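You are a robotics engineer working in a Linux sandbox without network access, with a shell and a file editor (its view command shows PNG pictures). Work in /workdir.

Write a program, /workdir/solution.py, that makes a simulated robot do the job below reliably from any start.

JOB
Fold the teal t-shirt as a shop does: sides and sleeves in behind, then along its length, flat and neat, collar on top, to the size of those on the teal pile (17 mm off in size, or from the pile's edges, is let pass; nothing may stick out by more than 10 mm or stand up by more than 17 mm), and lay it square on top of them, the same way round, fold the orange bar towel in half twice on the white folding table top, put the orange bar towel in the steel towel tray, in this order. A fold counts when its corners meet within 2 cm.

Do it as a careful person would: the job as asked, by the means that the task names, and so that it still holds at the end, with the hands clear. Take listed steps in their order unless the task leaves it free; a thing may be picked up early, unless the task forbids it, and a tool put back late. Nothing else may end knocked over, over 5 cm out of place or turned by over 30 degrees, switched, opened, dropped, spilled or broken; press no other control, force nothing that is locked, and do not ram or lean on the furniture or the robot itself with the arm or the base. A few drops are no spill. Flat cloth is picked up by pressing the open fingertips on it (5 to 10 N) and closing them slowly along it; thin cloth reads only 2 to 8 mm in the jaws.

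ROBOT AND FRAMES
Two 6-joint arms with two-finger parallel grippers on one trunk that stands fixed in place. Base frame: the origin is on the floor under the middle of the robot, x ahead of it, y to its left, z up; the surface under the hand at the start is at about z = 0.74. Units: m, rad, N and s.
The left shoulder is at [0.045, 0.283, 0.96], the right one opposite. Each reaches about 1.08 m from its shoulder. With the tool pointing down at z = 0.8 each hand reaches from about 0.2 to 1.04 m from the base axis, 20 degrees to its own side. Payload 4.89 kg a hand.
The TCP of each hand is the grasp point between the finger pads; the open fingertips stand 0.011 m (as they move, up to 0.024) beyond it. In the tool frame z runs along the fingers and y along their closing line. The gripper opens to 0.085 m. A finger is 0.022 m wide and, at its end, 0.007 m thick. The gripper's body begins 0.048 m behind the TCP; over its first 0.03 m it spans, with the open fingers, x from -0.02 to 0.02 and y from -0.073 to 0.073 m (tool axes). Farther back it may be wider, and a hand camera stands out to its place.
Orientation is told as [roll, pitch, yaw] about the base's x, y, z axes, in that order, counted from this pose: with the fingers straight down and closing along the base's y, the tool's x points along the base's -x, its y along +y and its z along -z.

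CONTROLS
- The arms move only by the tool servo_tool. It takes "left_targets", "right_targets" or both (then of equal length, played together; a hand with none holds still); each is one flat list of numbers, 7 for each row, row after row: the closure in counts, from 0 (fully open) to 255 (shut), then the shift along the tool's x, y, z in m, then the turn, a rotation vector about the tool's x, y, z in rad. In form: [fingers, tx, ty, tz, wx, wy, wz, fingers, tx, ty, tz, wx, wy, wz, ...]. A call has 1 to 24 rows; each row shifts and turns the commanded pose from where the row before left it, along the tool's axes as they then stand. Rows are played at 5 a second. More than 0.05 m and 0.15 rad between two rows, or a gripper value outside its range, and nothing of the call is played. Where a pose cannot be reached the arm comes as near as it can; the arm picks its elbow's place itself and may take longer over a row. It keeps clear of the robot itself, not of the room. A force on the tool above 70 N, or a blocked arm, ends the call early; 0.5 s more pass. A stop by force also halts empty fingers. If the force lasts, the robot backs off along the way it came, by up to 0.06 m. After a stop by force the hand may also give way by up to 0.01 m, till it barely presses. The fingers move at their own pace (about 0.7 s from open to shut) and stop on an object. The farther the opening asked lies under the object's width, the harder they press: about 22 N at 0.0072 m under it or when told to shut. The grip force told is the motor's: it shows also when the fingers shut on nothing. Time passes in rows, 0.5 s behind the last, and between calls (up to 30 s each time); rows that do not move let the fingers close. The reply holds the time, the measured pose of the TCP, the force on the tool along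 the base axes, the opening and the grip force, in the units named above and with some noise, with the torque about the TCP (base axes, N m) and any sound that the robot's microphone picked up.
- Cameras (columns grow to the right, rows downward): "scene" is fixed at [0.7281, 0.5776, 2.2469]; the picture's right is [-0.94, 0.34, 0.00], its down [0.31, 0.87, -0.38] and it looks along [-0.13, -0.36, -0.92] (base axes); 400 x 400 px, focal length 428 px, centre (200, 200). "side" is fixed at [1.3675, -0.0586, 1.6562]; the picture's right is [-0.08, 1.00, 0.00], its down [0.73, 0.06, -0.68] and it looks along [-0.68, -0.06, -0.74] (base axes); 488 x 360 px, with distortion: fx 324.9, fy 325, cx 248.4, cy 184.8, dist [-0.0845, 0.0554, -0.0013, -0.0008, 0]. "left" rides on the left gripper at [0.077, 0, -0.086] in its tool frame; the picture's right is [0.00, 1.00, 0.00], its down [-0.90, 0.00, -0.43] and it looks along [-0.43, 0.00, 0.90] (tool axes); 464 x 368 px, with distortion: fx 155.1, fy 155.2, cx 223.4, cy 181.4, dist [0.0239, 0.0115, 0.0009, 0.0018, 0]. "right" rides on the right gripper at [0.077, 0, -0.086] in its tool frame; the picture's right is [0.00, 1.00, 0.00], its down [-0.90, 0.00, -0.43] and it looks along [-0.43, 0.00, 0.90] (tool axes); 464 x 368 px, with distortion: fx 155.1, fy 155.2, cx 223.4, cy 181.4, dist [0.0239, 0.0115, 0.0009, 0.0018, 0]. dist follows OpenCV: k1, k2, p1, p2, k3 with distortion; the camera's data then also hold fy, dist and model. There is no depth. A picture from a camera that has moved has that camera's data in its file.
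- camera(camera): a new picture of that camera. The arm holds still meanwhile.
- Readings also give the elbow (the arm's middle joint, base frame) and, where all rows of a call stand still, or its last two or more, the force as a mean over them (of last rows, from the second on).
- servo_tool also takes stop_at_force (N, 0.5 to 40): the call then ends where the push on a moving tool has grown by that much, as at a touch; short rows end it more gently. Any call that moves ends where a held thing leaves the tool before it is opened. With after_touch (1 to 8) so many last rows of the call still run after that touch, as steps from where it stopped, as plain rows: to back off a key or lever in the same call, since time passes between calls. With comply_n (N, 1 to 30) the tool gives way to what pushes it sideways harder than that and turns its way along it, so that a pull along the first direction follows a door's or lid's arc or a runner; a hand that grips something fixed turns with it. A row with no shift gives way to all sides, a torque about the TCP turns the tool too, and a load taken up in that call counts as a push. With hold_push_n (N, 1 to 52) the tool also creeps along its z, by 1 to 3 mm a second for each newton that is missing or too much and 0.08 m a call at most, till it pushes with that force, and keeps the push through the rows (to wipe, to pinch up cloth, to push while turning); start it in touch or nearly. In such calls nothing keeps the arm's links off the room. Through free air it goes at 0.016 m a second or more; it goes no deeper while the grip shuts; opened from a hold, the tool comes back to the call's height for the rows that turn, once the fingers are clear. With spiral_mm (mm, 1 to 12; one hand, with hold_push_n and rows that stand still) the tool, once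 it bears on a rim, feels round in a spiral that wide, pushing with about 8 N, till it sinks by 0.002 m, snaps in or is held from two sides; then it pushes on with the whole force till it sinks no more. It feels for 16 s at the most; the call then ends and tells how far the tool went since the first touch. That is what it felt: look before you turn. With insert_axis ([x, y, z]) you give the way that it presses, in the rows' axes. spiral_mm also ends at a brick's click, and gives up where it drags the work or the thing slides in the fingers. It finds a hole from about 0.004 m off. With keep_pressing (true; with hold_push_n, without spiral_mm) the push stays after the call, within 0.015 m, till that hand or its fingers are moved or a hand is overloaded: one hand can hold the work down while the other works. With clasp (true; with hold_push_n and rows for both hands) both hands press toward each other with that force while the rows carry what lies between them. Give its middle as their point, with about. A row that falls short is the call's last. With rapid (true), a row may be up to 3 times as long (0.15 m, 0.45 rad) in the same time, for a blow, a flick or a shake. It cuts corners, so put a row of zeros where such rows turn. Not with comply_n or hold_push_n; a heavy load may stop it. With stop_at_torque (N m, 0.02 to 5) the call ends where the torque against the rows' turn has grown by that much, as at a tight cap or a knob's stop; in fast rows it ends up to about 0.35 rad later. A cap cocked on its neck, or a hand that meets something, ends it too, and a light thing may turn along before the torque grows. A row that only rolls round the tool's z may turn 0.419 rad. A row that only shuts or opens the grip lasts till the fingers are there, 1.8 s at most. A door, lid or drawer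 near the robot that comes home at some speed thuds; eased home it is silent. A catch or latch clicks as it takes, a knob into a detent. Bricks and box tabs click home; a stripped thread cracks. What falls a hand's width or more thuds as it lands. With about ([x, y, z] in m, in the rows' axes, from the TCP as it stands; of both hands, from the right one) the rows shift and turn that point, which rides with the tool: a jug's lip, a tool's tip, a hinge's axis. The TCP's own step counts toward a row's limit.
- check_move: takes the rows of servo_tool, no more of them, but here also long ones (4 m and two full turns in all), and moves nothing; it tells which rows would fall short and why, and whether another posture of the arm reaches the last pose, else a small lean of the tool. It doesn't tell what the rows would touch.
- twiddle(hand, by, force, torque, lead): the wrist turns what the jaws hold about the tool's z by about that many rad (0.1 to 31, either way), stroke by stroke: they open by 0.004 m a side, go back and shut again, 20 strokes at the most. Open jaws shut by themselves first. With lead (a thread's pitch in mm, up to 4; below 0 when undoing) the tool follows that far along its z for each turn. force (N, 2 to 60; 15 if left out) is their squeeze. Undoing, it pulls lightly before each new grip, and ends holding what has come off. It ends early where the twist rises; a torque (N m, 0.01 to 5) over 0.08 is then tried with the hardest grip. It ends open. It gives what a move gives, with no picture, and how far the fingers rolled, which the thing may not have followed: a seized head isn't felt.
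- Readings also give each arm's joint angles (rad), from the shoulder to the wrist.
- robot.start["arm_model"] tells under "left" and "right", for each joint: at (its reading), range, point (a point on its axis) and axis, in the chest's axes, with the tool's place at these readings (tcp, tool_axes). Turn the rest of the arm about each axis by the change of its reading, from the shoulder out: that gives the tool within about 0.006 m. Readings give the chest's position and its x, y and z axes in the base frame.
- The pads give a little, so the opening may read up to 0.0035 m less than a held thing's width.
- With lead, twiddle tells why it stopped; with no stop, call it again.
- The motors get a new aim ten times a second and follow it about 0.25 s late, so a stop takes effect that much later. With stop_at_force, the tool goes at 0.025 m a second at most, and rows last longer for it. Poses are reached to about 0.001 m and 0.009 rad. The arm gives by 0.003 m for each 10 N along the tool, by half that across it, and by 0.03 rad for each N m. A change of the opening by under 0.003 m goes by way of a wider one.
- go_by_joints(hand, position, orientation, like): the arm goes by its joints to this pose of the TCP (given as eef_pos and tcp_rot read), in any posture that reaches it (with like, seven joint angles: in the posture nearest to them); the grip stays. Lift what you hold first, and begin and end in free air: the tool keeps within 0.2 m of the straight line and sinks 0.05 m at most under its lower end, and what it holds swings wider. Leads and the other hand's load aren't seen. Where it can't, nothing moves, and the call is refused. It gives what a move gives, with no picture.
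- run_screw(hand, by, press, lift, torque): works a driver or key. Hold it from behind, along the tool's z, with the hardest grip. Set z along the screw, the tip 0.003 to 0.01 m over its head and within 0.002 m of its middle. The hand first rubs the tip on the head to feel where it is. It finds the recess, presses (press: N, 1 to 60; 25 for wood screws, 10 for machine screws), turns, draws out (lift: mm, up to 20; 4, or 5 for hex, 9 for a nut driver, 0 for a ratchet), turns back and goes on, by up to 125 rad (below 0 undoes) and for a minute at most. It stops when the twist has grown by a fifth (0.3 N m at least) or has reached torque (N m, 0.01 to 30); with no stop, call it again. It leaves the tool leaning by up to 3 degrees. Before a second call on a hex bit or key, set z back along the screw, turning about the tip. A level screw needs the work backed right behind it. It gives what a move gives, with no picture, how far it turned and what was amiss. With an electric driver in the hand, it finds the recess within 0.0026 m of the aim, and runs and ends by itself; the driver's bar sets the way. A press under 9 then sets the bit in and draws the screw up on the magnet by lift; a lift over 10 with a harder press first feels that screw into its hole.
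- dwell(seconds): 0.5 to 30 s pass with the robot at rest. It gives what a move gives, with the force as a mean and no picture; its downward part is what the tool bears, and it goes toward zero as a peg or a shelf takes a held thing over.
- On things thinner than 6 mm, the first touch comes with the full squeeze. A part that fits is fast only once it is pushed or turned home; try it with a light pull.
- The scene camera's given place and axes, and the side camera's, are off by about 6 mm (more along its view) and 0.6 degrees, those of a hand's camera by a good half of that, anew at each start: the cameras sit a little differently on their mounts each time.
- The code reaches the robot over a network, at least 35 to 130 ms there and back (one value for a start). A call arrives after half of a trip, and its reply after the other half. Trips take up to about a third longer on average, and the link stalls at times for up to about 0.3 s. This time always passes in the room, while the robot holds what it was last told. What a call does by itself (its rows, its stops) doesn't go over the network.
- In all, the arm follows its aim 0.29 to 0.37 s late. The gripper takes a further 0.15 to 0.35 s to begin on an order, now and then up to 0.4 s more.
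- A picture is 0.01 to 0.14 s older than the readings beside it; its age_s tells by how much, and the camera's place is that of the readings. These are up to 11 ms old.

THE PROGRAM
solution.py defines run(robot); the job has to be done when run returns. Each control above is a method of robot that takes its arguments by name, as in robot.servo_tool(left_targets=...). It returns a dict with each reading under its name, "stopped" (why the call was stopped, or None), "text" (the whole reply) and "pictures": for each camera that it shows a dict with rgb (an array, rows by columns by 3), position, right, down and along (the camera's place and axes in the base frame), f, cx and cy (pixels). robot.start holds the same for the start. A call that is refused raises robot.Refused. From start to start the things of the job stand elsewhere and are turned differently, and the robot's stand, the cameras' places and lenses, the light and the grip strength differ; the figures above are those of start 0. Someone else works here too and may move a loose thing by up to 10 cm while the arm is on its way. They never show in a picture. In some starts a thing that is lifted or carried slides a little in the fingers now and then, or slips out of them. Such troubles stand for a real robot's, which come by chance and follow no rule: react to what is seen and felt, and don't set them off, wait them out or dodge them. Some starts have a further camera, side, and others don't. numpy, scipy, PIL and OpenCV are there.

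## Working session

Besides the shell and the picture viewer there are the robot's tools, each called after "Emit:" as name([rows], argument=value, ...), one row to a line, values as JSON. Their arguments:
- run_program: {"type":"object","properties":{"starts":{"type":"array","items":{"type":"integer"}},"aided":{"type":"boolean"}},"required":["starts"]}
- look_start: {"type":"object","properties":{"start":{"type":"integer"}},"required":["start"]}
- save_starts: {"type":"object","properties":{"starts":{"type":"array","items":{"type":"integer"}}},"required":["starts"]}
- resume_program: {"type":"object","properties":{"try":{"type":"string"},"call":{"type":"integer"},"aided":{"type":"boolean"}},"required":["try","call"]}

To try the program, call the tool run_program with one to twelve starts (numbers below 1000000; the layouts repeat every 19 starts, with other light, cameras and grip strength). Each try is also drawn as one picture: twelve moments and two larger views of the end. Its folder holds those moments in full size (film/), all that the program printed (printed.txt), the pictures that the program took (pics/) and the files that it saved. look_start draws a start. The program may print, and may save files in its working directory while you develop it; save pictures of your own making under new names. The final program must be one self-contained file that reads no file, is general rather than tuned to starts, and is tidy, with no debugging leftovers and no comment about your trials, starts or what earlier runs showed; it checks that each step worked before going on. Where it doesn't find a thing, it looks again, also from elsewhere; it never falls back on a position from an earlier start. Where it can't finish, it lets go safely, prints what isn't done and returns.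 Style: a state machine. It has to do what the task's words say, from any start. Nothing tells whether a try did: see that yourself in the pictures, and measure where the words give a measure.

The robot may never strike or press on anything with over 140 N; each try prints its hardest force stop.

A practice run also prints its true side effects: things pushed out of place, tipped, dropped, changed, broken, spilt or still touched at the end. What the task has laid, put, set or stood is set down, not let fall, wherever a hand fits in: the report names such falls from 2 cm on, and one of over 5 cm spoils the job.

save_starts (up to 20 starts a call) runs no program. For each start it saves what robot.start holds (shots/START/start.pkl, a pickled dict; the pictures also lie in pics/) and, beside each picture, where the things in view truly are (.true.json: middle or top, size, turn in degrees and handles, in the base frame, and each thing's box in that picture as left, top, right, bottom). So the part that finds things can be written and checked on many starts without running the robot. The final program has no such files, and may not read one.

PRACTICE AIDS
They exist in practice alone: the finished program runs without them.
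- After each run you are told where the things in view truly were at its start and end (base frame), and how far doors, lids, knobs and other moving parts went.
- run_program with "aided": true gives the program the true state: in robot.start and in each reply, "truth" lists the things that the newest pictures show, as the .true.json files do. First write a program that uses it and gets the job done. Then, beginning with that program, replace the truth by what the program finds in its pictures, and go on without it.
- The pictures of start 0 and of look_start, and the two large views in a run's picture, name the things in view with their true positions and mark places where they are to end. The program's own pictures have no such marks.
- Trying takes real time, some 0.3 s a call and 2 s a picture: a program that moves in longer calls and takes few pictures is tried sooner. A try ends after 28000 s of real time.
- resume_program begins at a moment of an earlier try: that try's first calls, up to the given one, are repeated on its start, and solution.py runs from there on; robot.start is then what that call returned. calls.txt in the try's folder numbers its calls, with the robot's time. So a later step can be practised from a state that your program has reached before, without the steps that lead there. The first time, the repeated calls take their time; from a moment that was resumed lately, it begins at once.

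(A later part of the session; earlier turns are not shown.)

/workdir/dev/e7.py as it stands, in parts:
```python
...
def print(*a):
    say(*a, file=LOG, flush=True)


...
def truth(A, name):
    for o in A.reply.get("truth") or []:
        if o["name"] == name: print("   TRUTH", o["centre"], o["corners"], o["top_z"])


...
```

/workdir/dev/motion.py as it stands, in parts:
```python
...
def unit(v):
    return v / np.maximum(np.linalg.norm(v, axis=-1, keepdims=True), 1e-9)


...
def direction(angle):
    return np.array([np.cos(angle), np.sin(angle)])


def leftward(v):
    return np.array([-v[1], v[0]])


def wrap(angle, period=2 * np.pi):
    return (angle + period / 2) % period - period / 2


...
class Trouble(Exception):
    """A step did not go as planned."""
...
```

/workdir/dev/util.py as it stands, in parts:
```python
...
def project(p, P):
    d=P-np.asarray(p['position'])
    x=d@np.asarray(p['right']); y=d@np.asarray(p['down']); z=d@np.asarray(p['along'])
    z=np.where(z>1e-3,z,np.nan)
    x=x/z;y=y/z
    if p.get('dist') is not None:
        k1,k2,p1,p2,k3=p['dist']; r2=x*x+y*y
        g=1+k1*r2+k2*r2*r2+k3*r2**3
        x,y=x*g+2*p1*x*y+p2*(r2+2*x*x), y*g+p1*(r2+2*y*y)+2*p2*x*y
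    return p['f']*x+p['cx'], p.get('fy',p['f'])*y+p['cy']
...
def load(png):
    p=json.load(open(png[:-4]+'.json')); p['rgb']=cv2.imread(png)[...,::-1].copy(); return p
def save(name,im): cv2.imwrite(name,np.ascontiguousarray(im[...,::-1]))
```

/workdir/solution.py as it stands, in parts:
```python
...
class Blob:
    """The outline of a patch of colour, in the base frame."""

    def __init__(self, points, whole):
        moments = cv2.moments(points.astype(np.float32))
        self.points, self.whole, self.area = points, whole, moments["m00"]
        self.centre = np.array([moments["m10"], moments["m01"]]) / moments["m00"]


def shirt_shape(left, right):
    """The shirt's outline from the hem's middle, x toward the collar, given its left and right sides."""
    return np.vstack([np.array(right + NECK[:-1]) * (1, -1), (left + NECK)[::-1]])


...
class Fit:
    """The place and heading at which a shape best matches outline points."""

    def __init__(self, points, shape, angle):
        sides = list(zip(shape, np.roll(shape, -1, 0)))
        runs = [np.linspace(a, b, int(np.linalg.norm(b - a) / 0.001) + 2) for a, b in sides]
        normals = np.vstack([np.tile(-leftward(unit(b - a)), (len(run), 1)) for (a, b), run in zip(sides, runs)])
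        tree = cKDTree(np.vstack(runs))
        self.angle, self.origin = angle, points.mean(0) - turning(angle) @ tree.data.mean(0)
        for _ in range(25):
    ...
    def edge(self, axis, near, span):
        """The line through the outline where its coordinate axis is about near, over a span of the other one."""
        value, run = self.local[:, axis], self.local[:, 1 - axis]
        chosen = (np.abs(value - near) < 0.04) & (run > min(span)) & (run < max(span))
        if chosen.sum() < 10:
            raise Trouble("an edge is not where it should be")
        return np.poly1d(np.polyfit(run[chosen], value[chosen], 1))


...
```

View /workdir/dev/o.png

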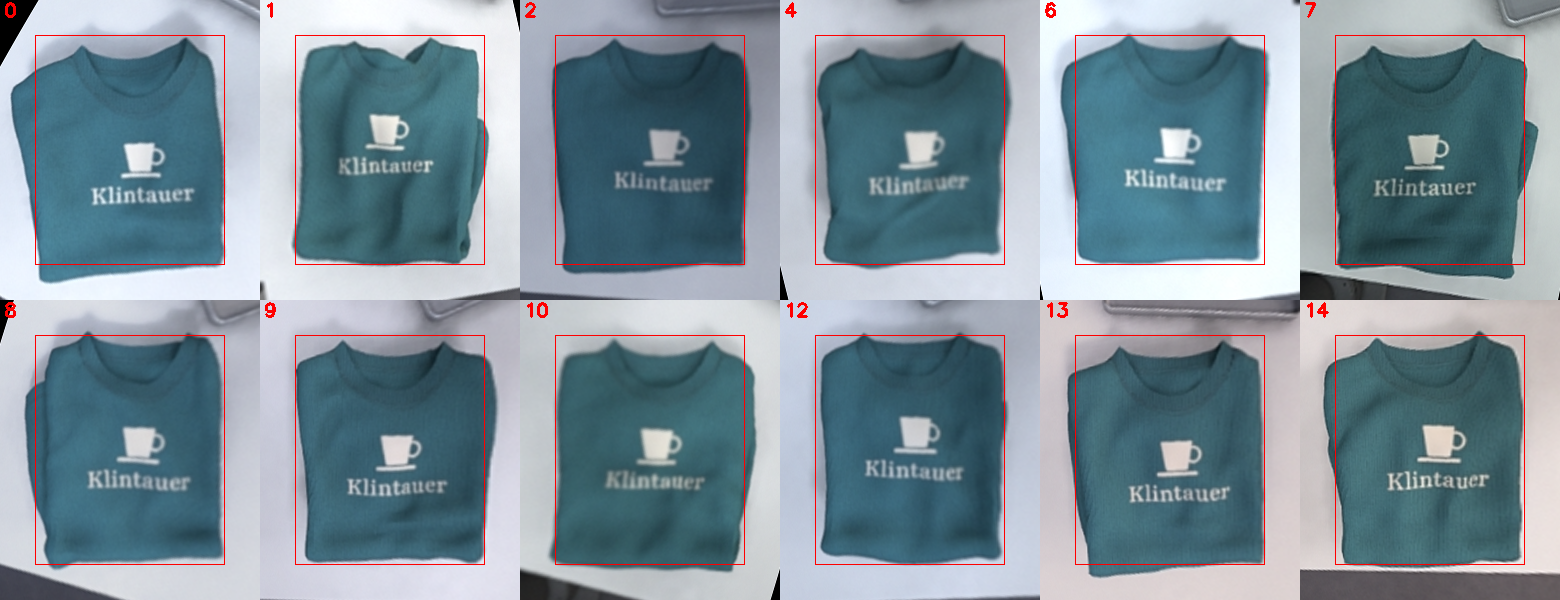

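```bash
cd /workdir; for s in 0 2 6 9 10 12 14; do echo == $s; grep -v "survey\|away\|^up\|^over\|^laid" runs/006_start$s/log.txt | sed -n 1,26p | sed -e 's/\[[^]]*\] w/w/g' | cut -c1-170; done
```

```text
== 0
{'W': 'A', 'close': 'steps', 'again': 1, 'half': 0.06, 'one': 1}
   TRUTH [0.689, 0.05, 0.742] [[0.552, 0.291, 0.743], [0.597, -0.212, 0.743], [0.934, -0.096, 0.742], [0.905, 0.236, 0.742]] 0.748
   TRUTH [0.689, 0.05, 0.742] [[0.552, 0.291, 0.743], [0.597, -0.212, 0.743], [0.934, -0.096, 0.742], [0.905, 0.236, 0.742]] 0.748
   flat [0.9196 0.0693] true [0.9195 0.07  ] ang 185.1 err 0.0016 0.0049
pinch t=40.3 real=230  | r w7.2 f4 Fz5.7 | l w3.5 f22 Fz5.6
again t=50.9 real=467  | r w7.2 f4 Fz6.7
   TRUTH [0.697, -0.033, 0.744] [[0.563, 0.18, 0.742], [0.521, -0.172, 0.748], [0.935, -0.135, 0.75], [0.916, 0.124, 0.742]] 0.761
   half [ 0.9318 -0.0416] ang 185.3 err 0.0018 0.0055 edge [0.0959 0.0948] seam [-0.1656 -0.1673]
pinch t=88.8 real=812  | l w7.1 f4 Fz7.3 | r w6.8 f3 Fz5.9
again t=99.4 real=1084  | l w7.1 f3 Fz7.2 | r w6.8 f3 Fz6.5
   TRUTH [0.701, -0.063, 0.747] [[0.499, 0.006, 0.749], [0.522, -0.168, 0.749], [0.933, -0.131, 0.747], [0.917, 0.054, 0.742]] 0.764
   strip [ 0.9336 -0.0374] ang 186.2 err 0.0022 0.0097 e1 [0.0898 0.0885] e2 [-0.0903 -0.0873]
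   delta 0.08 turn 22.8
pinch t=134.5 real=1373  | l w6.5 f17 Fz6.5 | r w7.1 f20 Fz7.9
dragged t=150.1 real=1771  | l w6.5 f16 Fz-0.2
   TRUTH [0.759, 0.41, 0.793] [[0.616, 0.433, 0.793], [0.74, 0.273, 0.785], [0.889, 0.391, 0.797], [0.789, 0.54, 0.803]] 0.818
   TRUTH [0.774, -0.39, 0.741] [[0.598, -0.507, 0.742], [0.933, -0.529, 0.741], [0.949, -0.271, 0.741], [0.615, -0.251, 0.742]] 0.75
   box [ 0.7744 -0.3906] ang -4.1 err 0.0024 0.0082 size 0.3377 0.2499
pressed t=187.9 real=1855  | r w85.7 f0 Fz5.1
slid t=191.1 real=1867  | r w85.5 f0 Fz5.2
   TRUTH [0.69, -0.087, 0.741] [[0.51, -0.196, 0.742], [0.842, -0.235, 0.741], [0.871, 0.022, 0.741], [0.538, 0.06, 0.742]] 0.745
   box [ 0.6901 -0.0881] ang -6.9 err 0.0008 0.0022 size 0.3344 0.2574
pinch t=213.5 real=1906  | l w2.5 f22 Fz6.4 | r w2.4 f14 Fz5.9
   TRUTH [0.697, -0.04, 0.743] [[0.523, -0.088, 0.743], [0.86, -0.122, 0.742], [0.869, 0.004, 0.756], [0.535, 0.036, 0.757]] 0.757
   box [ 0.6975 -0.0411] ang -6.0 err 0.0014 0.0082 size 0.3396 0.1294
pinch t=250.5 real=1990  | l w6.3 f3 Fz5.2
== 2
{'W': 'A', 'close': 'timed14', 'half': 0.055, 'push': 9, 'op3': 0.06, 'one': 1, 'tend': 0.04, 'end3': 0.042}
   TRUTH [0.739, -0.05, 0.742] [[0.602, 0.191, 0.743], [0.647, -0.312, 0.743], [0.984, -0.196, 0.742], [0.955, 0.136, 0.742]] 0.748
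   TRUTH [0.739, -0.05, 0.742] [[0.602, 0.191, 0.743], [0.647, -0.312, 0.743], [0.984, -0.196, 0.742], [0.955, 0.136, 0.742]] 0.748
   flat [ 0.9689 -0.0308] true [ 0.9695 -0.03  ] ang 185.1 err 0.0026 0.0132
pinch t=45.0 real=259  | r w7.0 f4 Fz9.0 | l w5.6 f5 Fz9.1
   TRUTH [0.744, -0.133, 0.744] [[0.611, 0.08, 0.742], [0.566, -0.27, 0.75], [0.982, -0.237, 0.748], [0.964, 0.022, 0.742]] 0.761
   half [ 0.9772 -0.1446] ang 184.6 err 0.0032 0.0112 edge [0.0925 0.0931] seam [-0.1637 -0.1652]
pinch t=82.1 real=510  | r w3.2 f41 Fz8.1 | l w3.7 f41 Fz8.5
   TRUTH [0.748, -0.161, 0.746] [[0.548, -0.089, 0.747], [0.568, -0.263, 0.749], [0.982, -0.238, 0.742], [0.964, -0.039, 0.744]] 0.764
   strip [ 0.9874 -0.1373] ang 185.6 err 0.0045 0.0213 e1 [0.0933 0.0856] e2 [-0.0935 -0.0843]
   delta 0.03 turn -1.6
pinch t=125.2 real=1013  | l w6.8 f20 Fz8.9 | r w7.6 f19 Fz9.8
dragged t=141.8 real=1430  | l w6.8 f20 Fz-0.5
   TRUTH [0.852, 0.293, 0.795] [[0.725, 0.38, 0.789], [0.752, 0.184, 0.786], [0.961, 0.212, 0.793], [0.937, 0.391, 0.795]] 0.819
   TRUTH [0.785, -0.514, 0.741] [[0.6, -0.617, 0.742], [0.932, -0.666, 0.741], [0.969, -0.41, 0.741], [0.639, -0.362, 0.742]] 0.75
   box [ 0.784  -0.5147] ang -8.4 err 0.0025 0.0084 size 0.3369 0.2493
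pressed t=183.2 real=1559  | r w85.4 f0 Fz3.9
slid t=187.6 real=1575  | r w85.4 f0 Fz4.3
   TRUTH [0.7, -0.086, 0.741] [[0.512, -0.18, 0.742], [0.84, -0.246, 0.741], [0.889, 0.008, 0.741], [0.559, 0.073, 0.742]] 0.745
   box [ 0.6993 -0.0862] ang -11.0 err 0.0011 0.0027 size 0.3334 0.2565
pinch t=221.6 real=1672  | l w1.9 f41 Fz9.9 | r w2.4 f14 Fz9.3
   TRUTH [0.71, -0.031, 0.743] [[0.534, -0.069, 0.741], [0.868, -0.126, 0.741], [0.877, 0.002, 0.743], [0.556, 0.059, 0.741]] 0.767
   box [ 0.7103 -0.0336] ang -10.1 err 0.0014 0.0077 size 0.3387 0.1305
pinch t=255.8 real=1758  | l w4.0 f41 Fz8.9
   TRUTH [0.758, -0.043, 0.746] [[0.662, -0.092, 0.743], [0.833, -0.122, 0.752], [0.843, 0.01, 0.761], [0.678, 0.03, 0.761]] 0.767
   box [ 0.7562 -0.0448] ang -7.4 err 0.0022 0.0091 size 0.1683 0.1340
== 6
{'W': 'C', 'close': 'timed14', 'half': 0.06, 'op': 0.034, 'inset': 0.035, 'end3': 0.028}
   TRUTH [0.689, 0.05, 0.742] [[0.552, 0.291, 0.743], [0.597, -0.212, 0.743], [0.934, -0.096, 0.742], [0.905, 0.236, 0.742]] 0.748
   TRUTH [0.689, 0.05, 0.742] [[0.552, 0.291, 0.743], [0.597, -0.212, 0.743], [0.934, -0.096, 0.742], [0.905, 0.236, 0.742]] 0.748
   flat [0.919  0.0707] true [0.9195 0.07  ] ang 185.2 err 0.0015 0.0031
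pinch t=42.1 real=236  | r w5.9 f2 Fz6.7 | l w3.1 f28 Fz6.4
   TRUTH [0.696, -0.025, 0.744] [[0.564, 0.186, 0.742], [0.523, -0.167, 0.745], [0.934, -0.122, 0.752], [0.917, 0.129, 0.743]] 0.762
   half [ 0.9321 -0.032 ] ang 185.6 err 0.0028 0.0073 edge [0.0904 0.0941] seam [-0.1595 -0.1635]
pinch t=83.2 real=663  | l w6.0 f4 Fz6.8 | r w6.5 f4 Fz7.4
   TRUTH [0.702, -0.054, 0.748] [[0.501, 0.014, 0.753], [0.524, -0.162, 0.75], [0.935, -0.125, 0.745], [0.913, 0.063, 0.753]] 0.769
   strip [ 0.9357 -0.0299] ang 186.0 err 0.0029 0.0123 e1 [0.0898 0.0871] e2 [-0.0891 -0.0872]
   delta 0.04 turn -14.0
pinch t=126.1 real=1260  | l w7.1 f23 Fz7.0 | r w8.6 f9 Fz7.5
dragged t=142.7 real=1725  | l w7.1 f23 Fz-0.2
   TRUTH [0.781, 0.4, 0.794] [[0.668, 0.314, 0.78], [0.865, 0.304, 0.801], [0.888, 0.472, 0.808], [0.69, 0.519, 0.797]] 0.819
   TRUTH [0.761, -0.377, 0.741] [[0.597, -0.245, 0.742], [0.59, -0.502, 0.742], [0.926, -0.51, 0.741], [0.93, -0.251, 0.741]] 0.751
   box [ 0.7605 -0.377 ] ang -1.2 err 0.0024 0.0074 size 0.3390 0.2508
pressed t=182.0 real=1828  | r w85.6 f1 Fz5.0
slid t=185.3 real=1840  | r w85.2 f0 Fz3.5
   TRUTH [0.674, -0.088, 0.741] [[0.498, -0.204, 0.742], [0.831, -0.231, 0.741], [0.851, 0.026, 0.741], [0.516, 0.053, 0.742]] 0.745
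   box [ 0.6737 -0.0884] ang -4.4 err 0.0008 0.0022 size 0.3352 0.2585
pinch t=213.0 real=1900  | l w2.1 f28 Fz6.0 | r w2.8 f5 Fz6.8
   TRUTH [0.678, -0.04, 0.743] [[0.507, -0.096, 0.743], [0.846, -0.109, 0.743], [0.845, 0.005, 0.741], [0.513, 0.028, 0.757]] 0.768
   box [ 0.678  -0.0396] ang -2.5 err 0.0017 0.0105 size 0.3421 0.1298
pinch t=252.1 real=2003  | r w3.2 f28 Fz7.4 | l w7.1 f5 Fz6.8
   TRUTH [0.741, -0.037, 0.749] [[0.645, -0.092, 0.742], [0.812, -0.111, 0.753], [0.818, 0.015, 0.748], [0.655, 0.036, 0.75]] 0.777
   box [ 0.7367 -0.0348] ang -5.7 err 0.0016 0.0055 size 0.1693 0.1295
== 9
{'W': 'A', 'close': 'timed14', 'half': 0.055, 'push': 5, 'pat': 1, 'cross': 1, 'cop': 0.06}
   TRUTH [0.689, 0.1, 0.742] [[0.552, 0.341, 0.743], [0.597, -0.162, 0.743], [0.934, -0.046, 0.742], [0.905, 0.286, 0.742]] 0.748
   TRUTH [0.689, 0.1, 0.742] [[0.552, 0.341, 0.743], [0.597, -0.162, 0.743], [0.934, -0.046, 0.742], [0.905, 0.286, 0.742]] 0.748
   flat [0.9189 0.1204] true [0.9195 0.12  ] ang 185.1 err 0.0014 0.0031
pinch t=44.3 real=241  | l w6.0 f3 Fz4.0 | r w5.9 f4 Fz6.0
   TRUTH [0.698, 0.018, 0.744] [[0.563, 0.229, 0.743], [0.522, -0.121, 0.747], [0.937, -0.089, 0.747], [0.917, 0.173, 0.742]] 0.76
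   half [0.9306 0.0069] ang 184.7 err 0.0024 0.0074 edge [0.0942 0.0924] seam [-0.165 -0.165]
pinch t=85.3 real=565  | l w6.8 f4 Fz5.0 | r w5.9 f2 Fz5.0
   TRUTH [0.701, -0.011, 0.746] [[0.502, 0.061, 0.751], [0.522, -0.115, 0.743], [0.937, -0.084, 0.749], [0.917, 0.108, 0.745]] 0.763
   strip [0.9311 0.0107] ang 185.3 err 0.0029 0.0115 e1 [0.0916 0.087 ] e2 [-0.0909 -0.0867]
   delta 0.07 turn -3.3
pinch t=127.4 real=1093  | l w7.6 f10 Fz6.5 | r w7.8 f18 Fz5.7
dragged t=144.8 real=1555  | l w7.2 f9 Fz-0.2
   TRUTH [0.792, 0.423, 0.796] [[0.685, 0.517, 0.793], [0.701, 0.319, 0.79], [0.887, 0.338, 0.802], [0.885, 0.501, 0.803]] 0.825
pat t=165.7 real=1696  | l w40.5 f0 Fz2.8
pat t=170.6 real=1752  | l w40.0 f1 Fz3.4
   TRUTH [0.792, 0.423, 0.795] [[0.685, 0.517, 0.793], [0.701, 0.319, 0.79], [0.892, 0.339, 0.794], [0.893, 0.502, 0.799]] 0.815
   TRUTH [0.746, -0.328, 0.741] [[0.575, -0.451, 0.742], [0.911, -0.462, 0.741], [0.917, -0.203, 0.741], [0.584, -0.194, 0.742]] 0.751
   box [ 0.7463 -0.3274] ang -1.6 err 0.0046 0.0117 size 0.3308 0.2448
pressed t=198.2 real=1813  | r w85.5 f0 Fz4.7
slid t=201.3 real=1824  | r w85.3 f0 Fz5.1
   TRUTH [0.663, -0.089, 0.741] [[0.487, -0.204, 0.742], [0.82, -0.232, 0.741], [0.841, 0.025, 0.741], [0.507, 0.053, 0.742]] 0.745
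   box [ 0.6637 -0.0894] ang -4.7 err 0.0034 0.0061 size 0.3273 0.2522
pinch t=228.8 real=1885  | l w1.9 f24 Fz4.4 | r w2.3 f23 Fz5.2
   TRUTH [0.67, -0.04, 0.742] [[0.496, -0.088, 0.741], [0.841, -0.103, 0.742], [0.834, 0.011, 0.753], [0.505, 0.029, 0.757]] 0.764
   box [ 0.6714 -0.0379] ang -2.1 err 0.0023 0.0064 size 0.3321 0.1248
== 10
{'W': 'A', 'close': 'fast', 'half': 0.06, 'op': 0.034, 'one': 1, 'top': 0.04, 'pat': 1, 'inset': 0.015}
   TRUTH [0.661, -0.05, 0.742] [[0.798, -0.291, 0.743], [0.754, 0.212, 0.743], [0.416, 0.096, 0.742], [0.445, -0.236, 0.742]] 0.748
   TRUTH [0.661, -0.05, 0.742] [[0.798, -0.291, 0.743], [0.754, 0.212, 0.743], [0.416, 0.096, 0.742], [0.445, -0.236, 0.742]] 0.748
   flat [ 0.4306 -0.0721] true [ 0.4305 -0.07  ] ang 5.4 err 0.0025 0.0049
pinch t=38.2 real=198  | r w6.0 f3 Fz7.6 | l w4.9 f6 Fz7.6
   TRUTH [0.656, 0.024, 0.745] [[0.794, -0.189, 0.742], [0.834, 0.155, 0.764], [0.416, 0.126, 0.753], [0.439, -0.136, 0.743]] 0.768
   half [0.4225 0.0299] ang 5.7 err 0.0027 0.0097 edge [0.0948 0.0925] seam [-0.165  -0.1659]
pinch t=73.7 real=599  | r w3.8 f27 Fz7.4 | l w6.2 f4 Fz7.3
   TRUTH [0.652, 0.054, 0.747] [[0.856, -0.01, 0.754], [0.827, 0.164, 0.749], [0.415, 0.126, 0.746], [0.443, -0.076, 0.746]] 0.763
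   strip [0.414  0.0248] ang 7.1 err 0.0040 0.0189 e1 [0.0938 0.087 ] e2 [-0.0944 -0.0861]
   delta 0.0 turn 7.9
pinch t=109.8 real=1169  | l w7.4 f19 Fz7.1 | r w7.3 f8 Fz6.8
   TRUTH [0.547, -0.389, 0.795] [[0.68, -0.456, 0.781], [0.632, -0.268, 0.787], [0.434, -0.314, 0.8], [0.475, -0.489, 0.807]] 0.828
pat t=147.0 real=1557  | r w40.1 f0 Fz1.5
pat t=151.5 real=1628  | r w40.2 f0 Fz4.3
   TRUTH [0.547, -0.39, 0.793] [[0.679, -0.456, 0.781], [0.632, -0.268, 0.787], [0.429, -0.315, 0.793], [0.464, -0.49, 0.803]] 0.813
   TRUTH [0.637, 0.411, 0.741] [[0.821, 0.309, 0.742], [0.783, 0.563, 0.742], [0.451, 0.513, 0.741], [0.491, 0.258, 0.741]] 0.751
   box [0.6366 0.4109] ang 8.6 err 0.0027 0.0090 size 0.3360 0.2487
pressed t=184.2 real=1700  | l w85.3 f1 Fz4.8
slid t=187.7 real=1713  | l w85.3 f1 Fz5.1
   TRUTH [0.66, 0.085, 0.741] [[0.844, -0.018, 0.742], [0.807, 0.237, 0.742], [0.477, 0.191, 0.741], [0.511, -0.065, 0.741]] 0.745
   box [0.6598 0.0851] ang 8.0 err 0.0013 0.0032 size 0.3319 0.2574
pinch t=213.1 real=1760  | r w4.9 f3 Fz6.3 | l w4.5 f3 Fz5.9
   TRUTH [0.668, 0.036, 0.742] [[0.843, -0.001, 0.756], [0.824, 0.124, 0.743], [0.49, 0.07, 0.743], [0.516, -0.056, 0.742]] 0.756
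   box [0.6678 0.0334] ang 9.2 err 0.0008 0.0043 size 0.3360 0.1288
pinch t=244.3 real=1821  | r w1.9 f27 Fz6.9
== 12
{'W': 'A', 'close': 'steps14', 'half': 0.05, 'one': 1, 'cross': 1, 'inset': 0.015}
   TRUTH [0.639, 0.05, 0.742] [[0.502, 0.291, 0.743], [0.547, -0.212, 0.743], [0.884, -0.096, 0.742], [0.855, 0.236, 0.742]] 0.748
   TRUTH [0.639, 0.05, 0.742] [[0.502, 0.291, 0.743], [0.547, -0.212, 0.743], [0.884, -0.096, 0.742], [0.855, 0.236, 0.742]] 0.748
   flat [0.8691 0.0702] true [0.8695 0.07  ] ang 185.1 err 0.0025 0.0047
pinch t=44.7 real=320  | r w6.8 f4 Fz7.7 | l w4.7 f23 Fz6.6
   TRUTH [0.645, -0.034, 0.744] [[0.511, 0.178, 0.743], [0.47, -0.173, 0.741], [0.883, -0.137, 0.747], [0.864, 0.122, 0.742]] 0.76
   half [ 0.879  -0.0436] ang 184.9 err 0.0036 0.0085 edge [0.0912 0.0921] seam [-0.1631 -0.1635]
pinch t=82.3 real=650  | r w6.6 f6 Fz5.8 | l w5.1 f2 Fz7.8
   TRUTH [0.648, -0.061, 0.747] [[0.449, 0.011, 0.749], [0.469, -0.165, 0.741], [0.883, -0.134, 0.751], [0.865, 0.054, 0.742]] 0.763
   strip [ 0.8892 -0.0394] ang 185.2 err 0.0044 0.0196 e1 [0.0902 0.0863] e2 [-0.0903 -0.0849]
   delta 0.02 turn -7.2
pinch t=117.9 real=932  | l w8.7 f5 Fz6.3 | r w7.3 f23 Fz6.3
dragged t=134.2 real=1370  | l w8.7 f6 Fz0.3
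   TRUTH [0.742, 0.395, 0.797] [[0.621, 0.313, 0.78], [0.827, 0.302, 0.807], [0.835, 0.478, 0.799], [0.627, 0.491, 0.787]] 0.83
   TRUTH [0.684, -0.429, 0.741] [[0.52, -0.296, 0.742], [0.513, -0.553, 0.742], [0.849, -0.562, 0.741], [0.854, -0.303, 0.741]] 0.751
   box [ 0.6834 -0.4284] ang -1.7 err 0.0041 0.0111 size 0.3319 0.2456
pressed t=174.1 real=1474  | r w85.6 f1 Fz6.7
slid t=177.6 real=1489  | r w85.1 f1 Fz3.1
   TRUTH [0.657, -0.088, 0.741] [[0.484, -0.208, 0.742], [0.817, -0.228, 0.741], [0.833, 0.03, 0.741], [0.497, 0.049, 0.742]] 0.744
   box [ 0.6576 -0.0884] ang -3.6 err 0.0027 0.0049 size 0.3283 0.2541
pinch t=209.8 real=1574  | l w2.8 f7 Fz6.5 | r w4.8 f4 Fz6.5
   TRUTH [0.66, -0.035, 0.743] [[0.487, -0.085, 0.741], [0.831, -0.099, 0.741], [0.821, 0.004, 0.755], [0.497, 0.034, 0.756]] 0.767
   box [ 0.6627 -0.0334] ang -2.3 err 0.0024 0.0132 size 0.3304 0.1252
pinch t=246.6 real=1687  | l w4.8 f3 Fz7.0
   TRUTH [0.69, -0.029, 0.752] [[0.567, 0.008, 0.742], [0.646, -0.114, 0.741], [0.798, -0.099, 0.742], [0.768, 0.017, 0.745]] 0.782
   box [ 0.7054 -0.0397] ang 4.0 err 0.0096 0.0467 size 0.1766 0.1298
== 14
{'W': 'C', 'close': 'fast', 'half': 0.055, 'one': 1, 'top': 0.06}
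   TRUTH [0.739, -0.001, 0.742] [[0.602, 0.241, 0.743], [0.646, -0.262, 0.743], [0.984, -0.146, 0.742], [0.955, 0.186, 0.742]] 0.748
   TRUTH [0.739, -0.001, 0.742] [[0.602, 0.241, 0.743], [0.646, -0.262, 0.743], [0.984, -0.146, 0.742], [0.955, 0.186, 0.742]] 0.748
   flat [0.9694 0.0197] true [0.9695 0.02  ] ang 185.0 err 0.0019 0.0056
pinch t=39.9 real=217  | r w4.3 f6 Fz7.3 | l w4.5 f14 Fz8.4
   TRUTH [0.745, -0.084, 0.745] [[0.606, 0.126, 0.742], [0.573, -0.227, 0.744], [0.984, -0.185, 0.749], [0.961, 0.075, 0.742]] 0.761
   half [ 0.979  -0.0907] ang 185.9 err 0.0019 0.0059 edge [0.097 0.094] seam [-0.1662 -0.1674]
pinch t=78.4 real=505  | r w4.4 f24 Fz8.1 | l w4.1 f6 Fz6.5
   TRUTH [0.748, -0.115, 0.748] [[0.545, -0.05, 0.75], [0.573, -0.224, 0.743], [0.984, -0.185, 0.746], [0.963, -0.007, 0.75]] 0.767
   strip [ 0.9832 -0.0927] ang 185.7 err 0.0023 0.0097 e1 [0.0893 0.0872] e2 [-0.0897 -0.0869]
   delta 0.06 turn -4.7
pinch t=119.2 real=878  | l w6.8 f22 Fz7.2 | r w6.7 f13 Fz7.6
dragged t=137.5 real=1362  | l w6.8 f20 Fz0.0
   TRUTH [0.884, 0.293, 0.798] [[0.768, 0.387, 0.782], [0.784, 0.198, 0.788], [0.98, 0.218, 0.812], [0.976, 0.381, 0.81]] 0.823
   TRUTH [0.775, -0.437, 0.741] [[0.589, -0.536, 0.742], [0.92, -0.592, 0.741], [0.962, -0.337, 0.741], [0.633, -0.283, 0.742]] 0.751
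   box [ 0.7754 -0.4376] ang -9.7 err 0.0037 0.0104 size 0.3327 0.2464
pressed t=177.5 real=1468  | r w85.7 f0 Fz5.2
slid t=181.2 real=1489  | r w85.2 f0 Fz5.2
   TRUTH [0.691, -0.088, 0.741] [[0.502, -0.179, 0.742], [0.829, -0.25, 0.741], [0.882, 0.003, 0.741], [0.554, 0.074, 0.742]] 0.746
   box [ 0.6918 -0.0886] ang -12.4 err 0.0027 0.0054 size 0.3291 0.2533
pinch t=207.0 real=1550  | l w3.1 f10 Fz6.5 | r w4.2 f7 Fz7.1
   TRUTH [0.7, -0.029, 0.743] [[0.528, -0.056, 0.741], [0.86, -0.122, 0.741], [0.873, 0.001, 0.741], [0.557, 0.071, 0.745]] 0.766
   box [ 0.702  -0.0295] ang -12.0 err 0.0028 0.0103 size 0.3333 0.1233
pinch t=242.9 real=1648  | l w4.7 f4 Fz6.1
   TRUTH [0.761, -0.04, 0.748] [[0.679, -0.095, 0.741], [0.828, -0.123, 0.744], [0.844, 0.0, 0.761], [0.71, 0.039, 0.741]] 0.775
   box [ 0.7631 -0.0436] ang -13.5 err 0.0029 0.0093 size 0.1719 0.1341
```

```bash
cd /workdir; cp dev/vision.py dev/vision_old.py; cat > dev/vision.py <<'EOF'


FLAT_SIDE = [(0, 0.1665), (0.261, 0.1665), (0.247, 0.202), (0.338, 0.259), (0.403, 0.148)]
FOLDED_SIDE = [(0, 0.0925), (0.425, 0.0925)]
NECK = [(0.436, 0.068), (0.448, 0.055), (0.436, 0.03), (0.432, 0)]
PILE_SHAPE = np.array([(-0.103, -0.079), (-0.086, -0.086), (0.069, -0.091), (0.087, -0.087), (0.107, -0.045), (0.096, 0),
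                       (0.107, 0.052), (0.088, 0.089), (0.072, 0.092), (-0.087, 0.084), (-0.104, 0.076), (-0.11, 0)])
PILE_SIZE = np.array([0.229, 0.189])
PILE_TOP = 0.782
TOWEL_SIZE = np.array([0.336, 0.258])
TRAY_RIM = np.array([0.223, 0.183])
RIM_TOP = 0.76
FINGER_ROW = 203


def turning(angle):
    return np.array([direction(angle), leftward(direction(angle))]).T


def box_shape(size, middle=(0, 0)):
    return np.array([(1, -1), (1, 1), (-1, 1), (-1, -1)]) * size / 2 + middle


def shirt_shape(left, right):
    """The shirt's outline from the hem's middle, x toward the collar, given its left and right sides."""
    return np.vstack([np.array(right + NECK[:-1]) * (1, -1), (left + NECK)[::-1]])


def border_shapes(size, width):
    """Four bands along the sides of a box."""
    return [box_shape(size + (width - size) * axis, sign * size / 2 * axis) for axis in np.eye(2) for sign in (1, -1)]


def project(picture, points):
    d = points - np.asarray(picture["position"])
    depth = np.maximum(d @ np.asarray(picture["along"]), 1e-3)
    x, y = d @ np.asarray(picture["right"]) / depth, d @ np.asarray(picture["down"]) / depth
    k1, k2, p1, p2, k3 = picture["dist"] if picture.get("dist") is not None else np.zeros(5)
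    r2 = np.minimum(x * x + y * y, 9.0)
    gain = 1 + r2 * (k1 + r2 * (k2 + r2 * k3))
    x, y = x * gain + 2 * p1 * x * y + p2 * (r2 + 2 * x * x), y * gain + p1 * (r2 + 2 * y * y) + 2 * p2 * x * y
    return picture["f"] * x + picture["cx"] - 0.5, picture.get("fy", picture["f"]) * y + picture["cy"] - 0.5


class Place:
    """A point and a heading on the table."""

    def __init__(self, origin, angle):
        self.origin, self.angle = np.asarray(origin, float), angle
        self.along, self.across = turning(angle).T

    def point(self, along, across):
        return self.origin + along * self.along + across * self.across

    def to_base(self, points):
        return self.origin + points @ turning(self.angle).T

    def to_local(self, points):
        return (points - self.origin) @ turning(self.angle)


class Blob:
    """The outline of a patch of colour, in the base frame."""

    def __init__(self, points, whole):
        moments = cv2.moments(points.astype(np.float32))
        self.points, self.whole, self.area = points, whole, moments["m00"]
        self.centre = np.array([moments["m10"], moments["m01"]]) / moments["m00"]


class TopView:
    """Hand pictures redrawn on a level plane, each point from the nearest camera, balanced so that the table is white."""

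    def __init__(self, pictures, centre, half, z, pixel=0.001):
        self.corner, self.pixel = np.asarray(centre) - half, pixel
        xs, ys = (np.arange(0, 2 * h, pixel) for h in np.broadcast_to(half, 2))
        grid = np.stack(np.broadcast_arrays(xs[None] + self.corner[0], ys[:, None] + self.corner[1], z), -1)
        self.rgb, nearest = np.zeros(grid.shape, np.float32), np.full(grid.shape[:2], np.inf)
        for picture in pictures:
            u, v = (np.clip(c, -9, 9999).astype(np.float32) for c in project(picture, grid))
            seen = (u > 1) & (u < picture["rgb"].shape[1] - 2) & (v > 1) & (v < FINGER_ROW)
            rgb = cv2.remap(np.ascontiguousarray(picture["rgb"]), u, v, cv2.INTER_CUBIC).astype(np.float32)
            sample = rgb[seen][::7] if seen.any() else np.ones((1, 3))
            darkest = sample.min(1)
            white = np.median(sample[darkest >= np.percentile(darkest, 75)], axis=0)
            distance = np.where(seen, np.linalg.norm(grid - picture["position"], axis=-1), np.inf)
            self.rgb[distance < nearest] = rgb[distance < nearest] / np.maximum(white, 1)
            nearest = np.minimum(nearest, distance)
        self.seen = np.isfinite(nearest)

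    def area_of(self, polygon):
        corners = np.round((polygon - self.corner) / self.pixel).astype(np.int32)
        return cv2.fillPoly(np.zeros(self.seen.shape, np.uint8), [corners], 1) > 0

    def mask(self, colour):
        red, green, blue = np.moveaxis(self.rgb, -1, 0)
        more, less = (green, red) if colour == "teal" else (red, blue)
        tint = cv2.GaussianBlur((more - less) / (more + less + 0.08), (0, 0), 0.001 / self.pixel)
        strong = tint[tint > 0.17]
        if strong.size * self.pixel ** 2 < 0.002:
            return np.zeros(tint.shape, np.uint8)
        mask = tint > (0.32 if colour == "teal" else 0.4) * np.median(strong)
        return cv2.morphologyEx(mask.astype(np.uint8), cv2.MORPH_OPEN, np.ones((3, 3), np.uint8))

    def blobs(self, colour, within=True):
        mask = (self.mask(colour) & within).astype(np.uint8)
        contours = cv2.findContours(mask, cv2.RETR_EXTERNAL, cv2.CHAIN_APPROX_NONE)[0]
        inside = cv2.erode(np.pad(self.seen[1:-1, 1:-1], 1).astype(np.uint8), np.ones((5, 5), np.uint8))
        return [Blob(self.corner + self.pixel * c[:, 0], inside[c[:, 0, 1], c[:, 0, 0]].all())
                for c in contours if cv2.contourArea(c) * self.pixel ** 2 > 0.006]

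    def search(self, layers, angles):
        """Where polygons, moved and turned together, cover the most of their fields; and how well, from 0 to 1."""
        reach = int(max(np.linalg.norm(polygon, axis=1).max() for _, polygon in layers) / self.pixel) + 2
        best, place = 0.0, None
        for angle in angles:
            score = 0
            for field, polygon in layers:
                corners = np.round(16 * (polygon @ turning(angle).T / self.pixel + reach)).astype(np.int32)
                stencil = cv2.fillPoly(np.zeros((2 * reach + 1,) * 2, np.float32), [corners], 1, shift=4)
                cover = cv2.filter2D(field.astype(np.float32), -1, stencil / stencil.sum(), borderType=cv2.BORDER_CONSTANT)
                score = score + np.log(np.maximum(cover, 0.02)) / len(layers)
            _, peak, _, at = cv2.minMaxLoc(score)
            if np.exp(peak) > best:
                best, place = np.exp(peak), Place(self.corner + self.pixel * np.array(at), angle)
        return place, best

    def find_pile(self):
        """A teal box of the pile's size with a clear border; its heading is known but for a half turn."""
        teal = self.mask("teal")
        layers = [(teal, band) for band in border_shapes(PILE_SIZE - 0.045, 0.016)]
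        layers += [(1 - teal, band) for band in border_shapes(PILE_SIZE + 0.008, 0.016)]
        place, score = self.search(layers, np.radians(np.arange(-90, 90, 6)))
        return place if score > 0.7 else None

    def find_tray(self, step=3):
        """The dark line of the tray's rim."""
        cloth = cv2.dilate(self.mask("teal") | self.mask("orange"), np.ones((3, 3), np.uint8))
        grey = np.where(self.seen, self.rgb.mean(-1), 0).astype(np.float32)
        dark = cv2.morphologyEx(grey, cv2.MORPH_BLACKHAT, np.ones((int(0.026 / self.pixel) | 1,) * 2, np.uint8))
        dark = np.minimum(dark / 0.35, 1) * (1 - cloth) * self.seen
        place, score = self.search([(dark, band) for band in border_shapes(TRAY_RIM, 0.009)],
                                   np.radians(np.arange(-90, 90, step)))
        self.score = score
        return place if score > 0.12 else None


class Fit(Place):
    """The place and heading at which a shape best matches outline points."""

    def __init__(self, points, shape, angle):
        sides = list(zip(shape, np.roll(shape, -1, 0)))
        runs = [np.linspace(a, b, int(np.linalg.norm(b - a) / 0.001) + 2) for a, b in sides]
        normals = np.vstack([np.tile(-leftward(unit(b - a)), (len(run), 1)) for (a, b), run in zip(sides, runs)])
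        tree = cKDTree(np.vstack(runs))
        super().__init__(points.mean(0) - turning(angle) @ tree.data.mean(0), angle)
        for _ in range(25):
            self.local = self.to_local(points)
            distance, nearest = tree.query(self.local)
            normal = normals[nearest]
            miss = ((self.local - tree.data[nearest]) * normal).sum(1)
            weight = 1 / np.hypot(1, distance / 0.006)
            slopes = np.column_stack([normal, self.local[:, 0] * normal[:, 1] - self.local[:, 1] * normal[:, 0]])
            step = np.linalg.lstsq(slopes * weight[:, None], miss * weight, rcond=None)[0]
            super().__init__(self.to_base(step[:2]), self.angle + step[2])
        self.points, self.error, self.worst = points, distance.mean(), np.percentile(distance, 99)

    def edge(self, axis, near, span):
        """The line through the outline where its coordinate axis is about near, over a span of the other one."""
        value, run = self.local[:, axis], self.local[:, 1 - axis]
        chosen = (np.abs(value - near) < 0.04) & (run > min(span)) & (run < max(span))
        if chosen.sum() < 10:
            raise Trouble("an edge is not where it should be")
        return np.poly1d(np.polyfit(run[chosen], value[chosen], 1))


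def best_fit(points, shape, angles):
    return min((Fit(points, shape, angle) for angle in angles), key=lambda fit: fit.error)
EOF
cat > dev/p3.py <<'EOF'
import sys,glob,json,time; sys.path.insert(0,'dev')
from util import load,save
exec(open('dev/motion.py').read()+open('dev/vision.py').read())
ims=[]
for s in range(190,202):
    d=f'runs/009_start{s}'; T=json.load(open(d+'/truth.json')); F=sorted(glob.glob(d+'/pics/*.png'))[-8:]; P=[load(f) for f in F]
    t=time.process_time()
    V=TopView(P[:4],(0.65,0),np.array([0.47,0.82]),0.755,0.004)
    pile=V.find_pile(); tray=V.find_tray(); sc=V.score
    sh=max(V.blobs('teal',~V.area_of(pile.to_base(box_shape(PILE_SIZE+0.03)))),key=lambda b:b.area); tw=max(V.blobs('orange'),key=lambda b:b.area)
    t=time.process_time()-t
    o=T['folded teal t-shirt']; c=np.array(o['centre'][:2]); a=np.radians(o['yaw']+90); tc=np.array(T['towel tray']['top'][:2]); ta=np.radians(T['towel tray']['yaw'])
    mm=lambda v:np.round(1000*v).astype(int).tolist(); dg=lambda x,p=np.pi:round(np.degrees(wrap(x,p)),1)
    print(s,'cpu %.1f'%t,'pile',mm(pile.origin-c),dg(pile.angle-a),'tray',mm(tray.origin-tc),dg(tray.angle-ta),'%.2f'%sc,'shirt',mm(sh.centre-T['teal t-shirt']['centre'][:2]),'%.3f'%sh.area,'towel',mm(tw.centre-T['orange bar towel']['centre'][:2]),'%.3f'%tw.area,end=' | ')
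    ims.append((V.rgb*200).clip(0,255).astype(np.uint8))
    fits=[]
    for p in P[4:6]:
        W=TopView([p],pile.origin,0.2,0.772); b=min(W.blobs('teal'),key=lambda b:np.linalg.norm(b.centre-pile.origin))
        ff=sorted((Fit(b.points[::3],PILE_SHAPE,pile.angle+k) for k in (0,np.pi)),key=lambda f:f.error); fits.append(ff[0])
    print('fine',mm(np.mean([f.origin for f in fits],0)-c),[dg(f.angle-a,2*np.pi) for f in fits],'%.1f %.1f'%(1000*ff[0].error,1000*ff[1].error),end=' ')
    tr=[]
    for p in P[6:]:
        W=TopView([p],tray.origin,0.22,0.755,0.002); tr.append(W.find_tray(2))
    print('tray',mm(np.mean([f.origin for f in tr],0)-tc),mm(tr[0].origin-tc),[dg(f.angle-ta) for f in tr],'%.2f'%W.score)
save('dev/o.png',np.vstack([np.hstack(ims[i:i+6]) for i in range(0,12,6)]))
EOF
python dev/p3.py
```

```text
190 cpu 7.4 pile [11, 9] 1.0 tray [0, 1] 0.0 0.33 shirt [9, 2] 0.155 towel [-4, -1] 0.079 | fine [1, 1] [np.float64(-0.6), np.float64(-0.0)] 2.5 4.0 tray [-2, -2] [0, 3] [np.float64(0.0), np.float64(0.0)] 0.59
191 cpu 6.3 pile [-13, -8] -2.0 tray [-5, -2] 1.0 0.40 shirt [-13, -1] 0.155 towel [-1, 1] 0.079 | fine [-2, 0] [np.float64(-0.1), np.float64(0.5)] 0.8 3.2 tray [0, 0] [-5, -4] [np.float64(0.0), np.float64(0.0)] 0.78
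192 cpu 5.0 pile [14, 9] -4.0 tray [1, -2] -2.0 0.39 shirt [8, 3] 0.156 towel [0, -2] 0.079 | fine [2, 0] [np.float64(0.2), np.float64(0.8)] 1.9 3.7 tray [-1, -1] [1, 4] [np.float64(0.0), np.float64(0.0)] 0.64
193 cpu 5.8 pile [10, 7] -1.0 tray [-3, 0] -1.0 0.48 shirt [4, 2] 0.154 towel [-5, 0] 0.080 | fine [2, 0] [np.float64(-0.2), np.float64(0.4)] 1.4 3.4 tray [-2, 0] [-3, 2] [np.float64(0.0), np.float64(0.0)] 0.71
194 cpu 5.8 pile [7, -2] -1.0 tray [-4, -4] -2.0 0.52 shirt [6, -1] 0.149 towel [-1, 2] 0.079 | fine [1, -1] [np.float64(-0.4), np.float64(0.2)] 0.8 3.1 tray [-1, -1] [-2, -2] [np.float64(0.0), np.float64(0.0)] 0.73
195 cpu 7.5 pile [-6, -6] -4.0 tray [-3, -2] -1.0 0.49 shirt [-7, 0] 0.154 towel [3, 2] 0.079 | fine [-2, 0] [np.float64(-0.0), np.float64(0.6)] 1.1 3.1 tray [1, 1] [1, -2] [np.float64(0.0), np.float64(0.0)] 0.77
196 cpu 5.8 pile [9, 0] 2.0 tray [-1, 0] 0.0 0.55 shirt [8, -1] 0.153 towel [2, -3] 0.080 | fine [1, 0] [np.float64(-0.2), np.float64(0.4)] 0.8 3.2 tray [-1, 0] [-1, 0] [np.float64(0.0), np.float64(0.0)] 0.79
197 cpu 6.5 pile [-5, -5] 3.0 tray [6, -1] 1.0 0.48 shirt [-5, -1] 0.152 towel [1, -1] 0.079 | fine [-2, -1] [np.float64(-0.5), np.float64(0.1)] 0.9 3.2 tray [1, 1] [4, -3] [np.float64(0.0), np.float64(0.0)] 0.84
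198 cpu 6.4 pile [2, 0] 2.0 tray [-6, -9] 0.0 0.40 shirt [3, -3] 0.151 towel [-4, -3] 0.079 | fine [1, 0] [np.float64(-0.8), np.float64(-0.1)] 0.9 3.2 tray [-1, -1] [-4, -3] [np.float64(-2.0), np.float64(-2.0)] 0.85
199 cpu 5.5 pile [9, -1] -2.0 tray [-3, -7] 1.0 0.49 shirt [6, -5] 0.151 towel [-1, -7] 0.078 | fine [2, 0] [np.float64(-0.2), np.float64(0.5)] 0.8 3.2 tray [-2, -1] [-3, -5] [np.float64(0.0), np.float64(0.0)] 0.86
200 cpu 4.9 pile [-13, -8] -3.0 tray [-6, 6] 2.0 0.38 shirt [-11, 0] 0.152 towel [2, 0] 0.079 | fine [-2, -1] [np.float64(0.1), np.float64(0.8)] 1.2 3.3 tray [2, 2] [-2, 0] [np.float64(0.0), np.float64(0.0)] 0.81
201 cpu 5.9 pile [7, 0] 3.0 tray [5, -1] 1.0 0.37 shirt [8, 0] 0.154 towel [-2, -3] 0.080 | fine [1, 1] [np.float64(-0.1), np.float64(0.5)] 2.8 3.7 tray [-2, -1] [1, 1] [np.float64(-1.0), np.float64(-1.0)] 0.89
```

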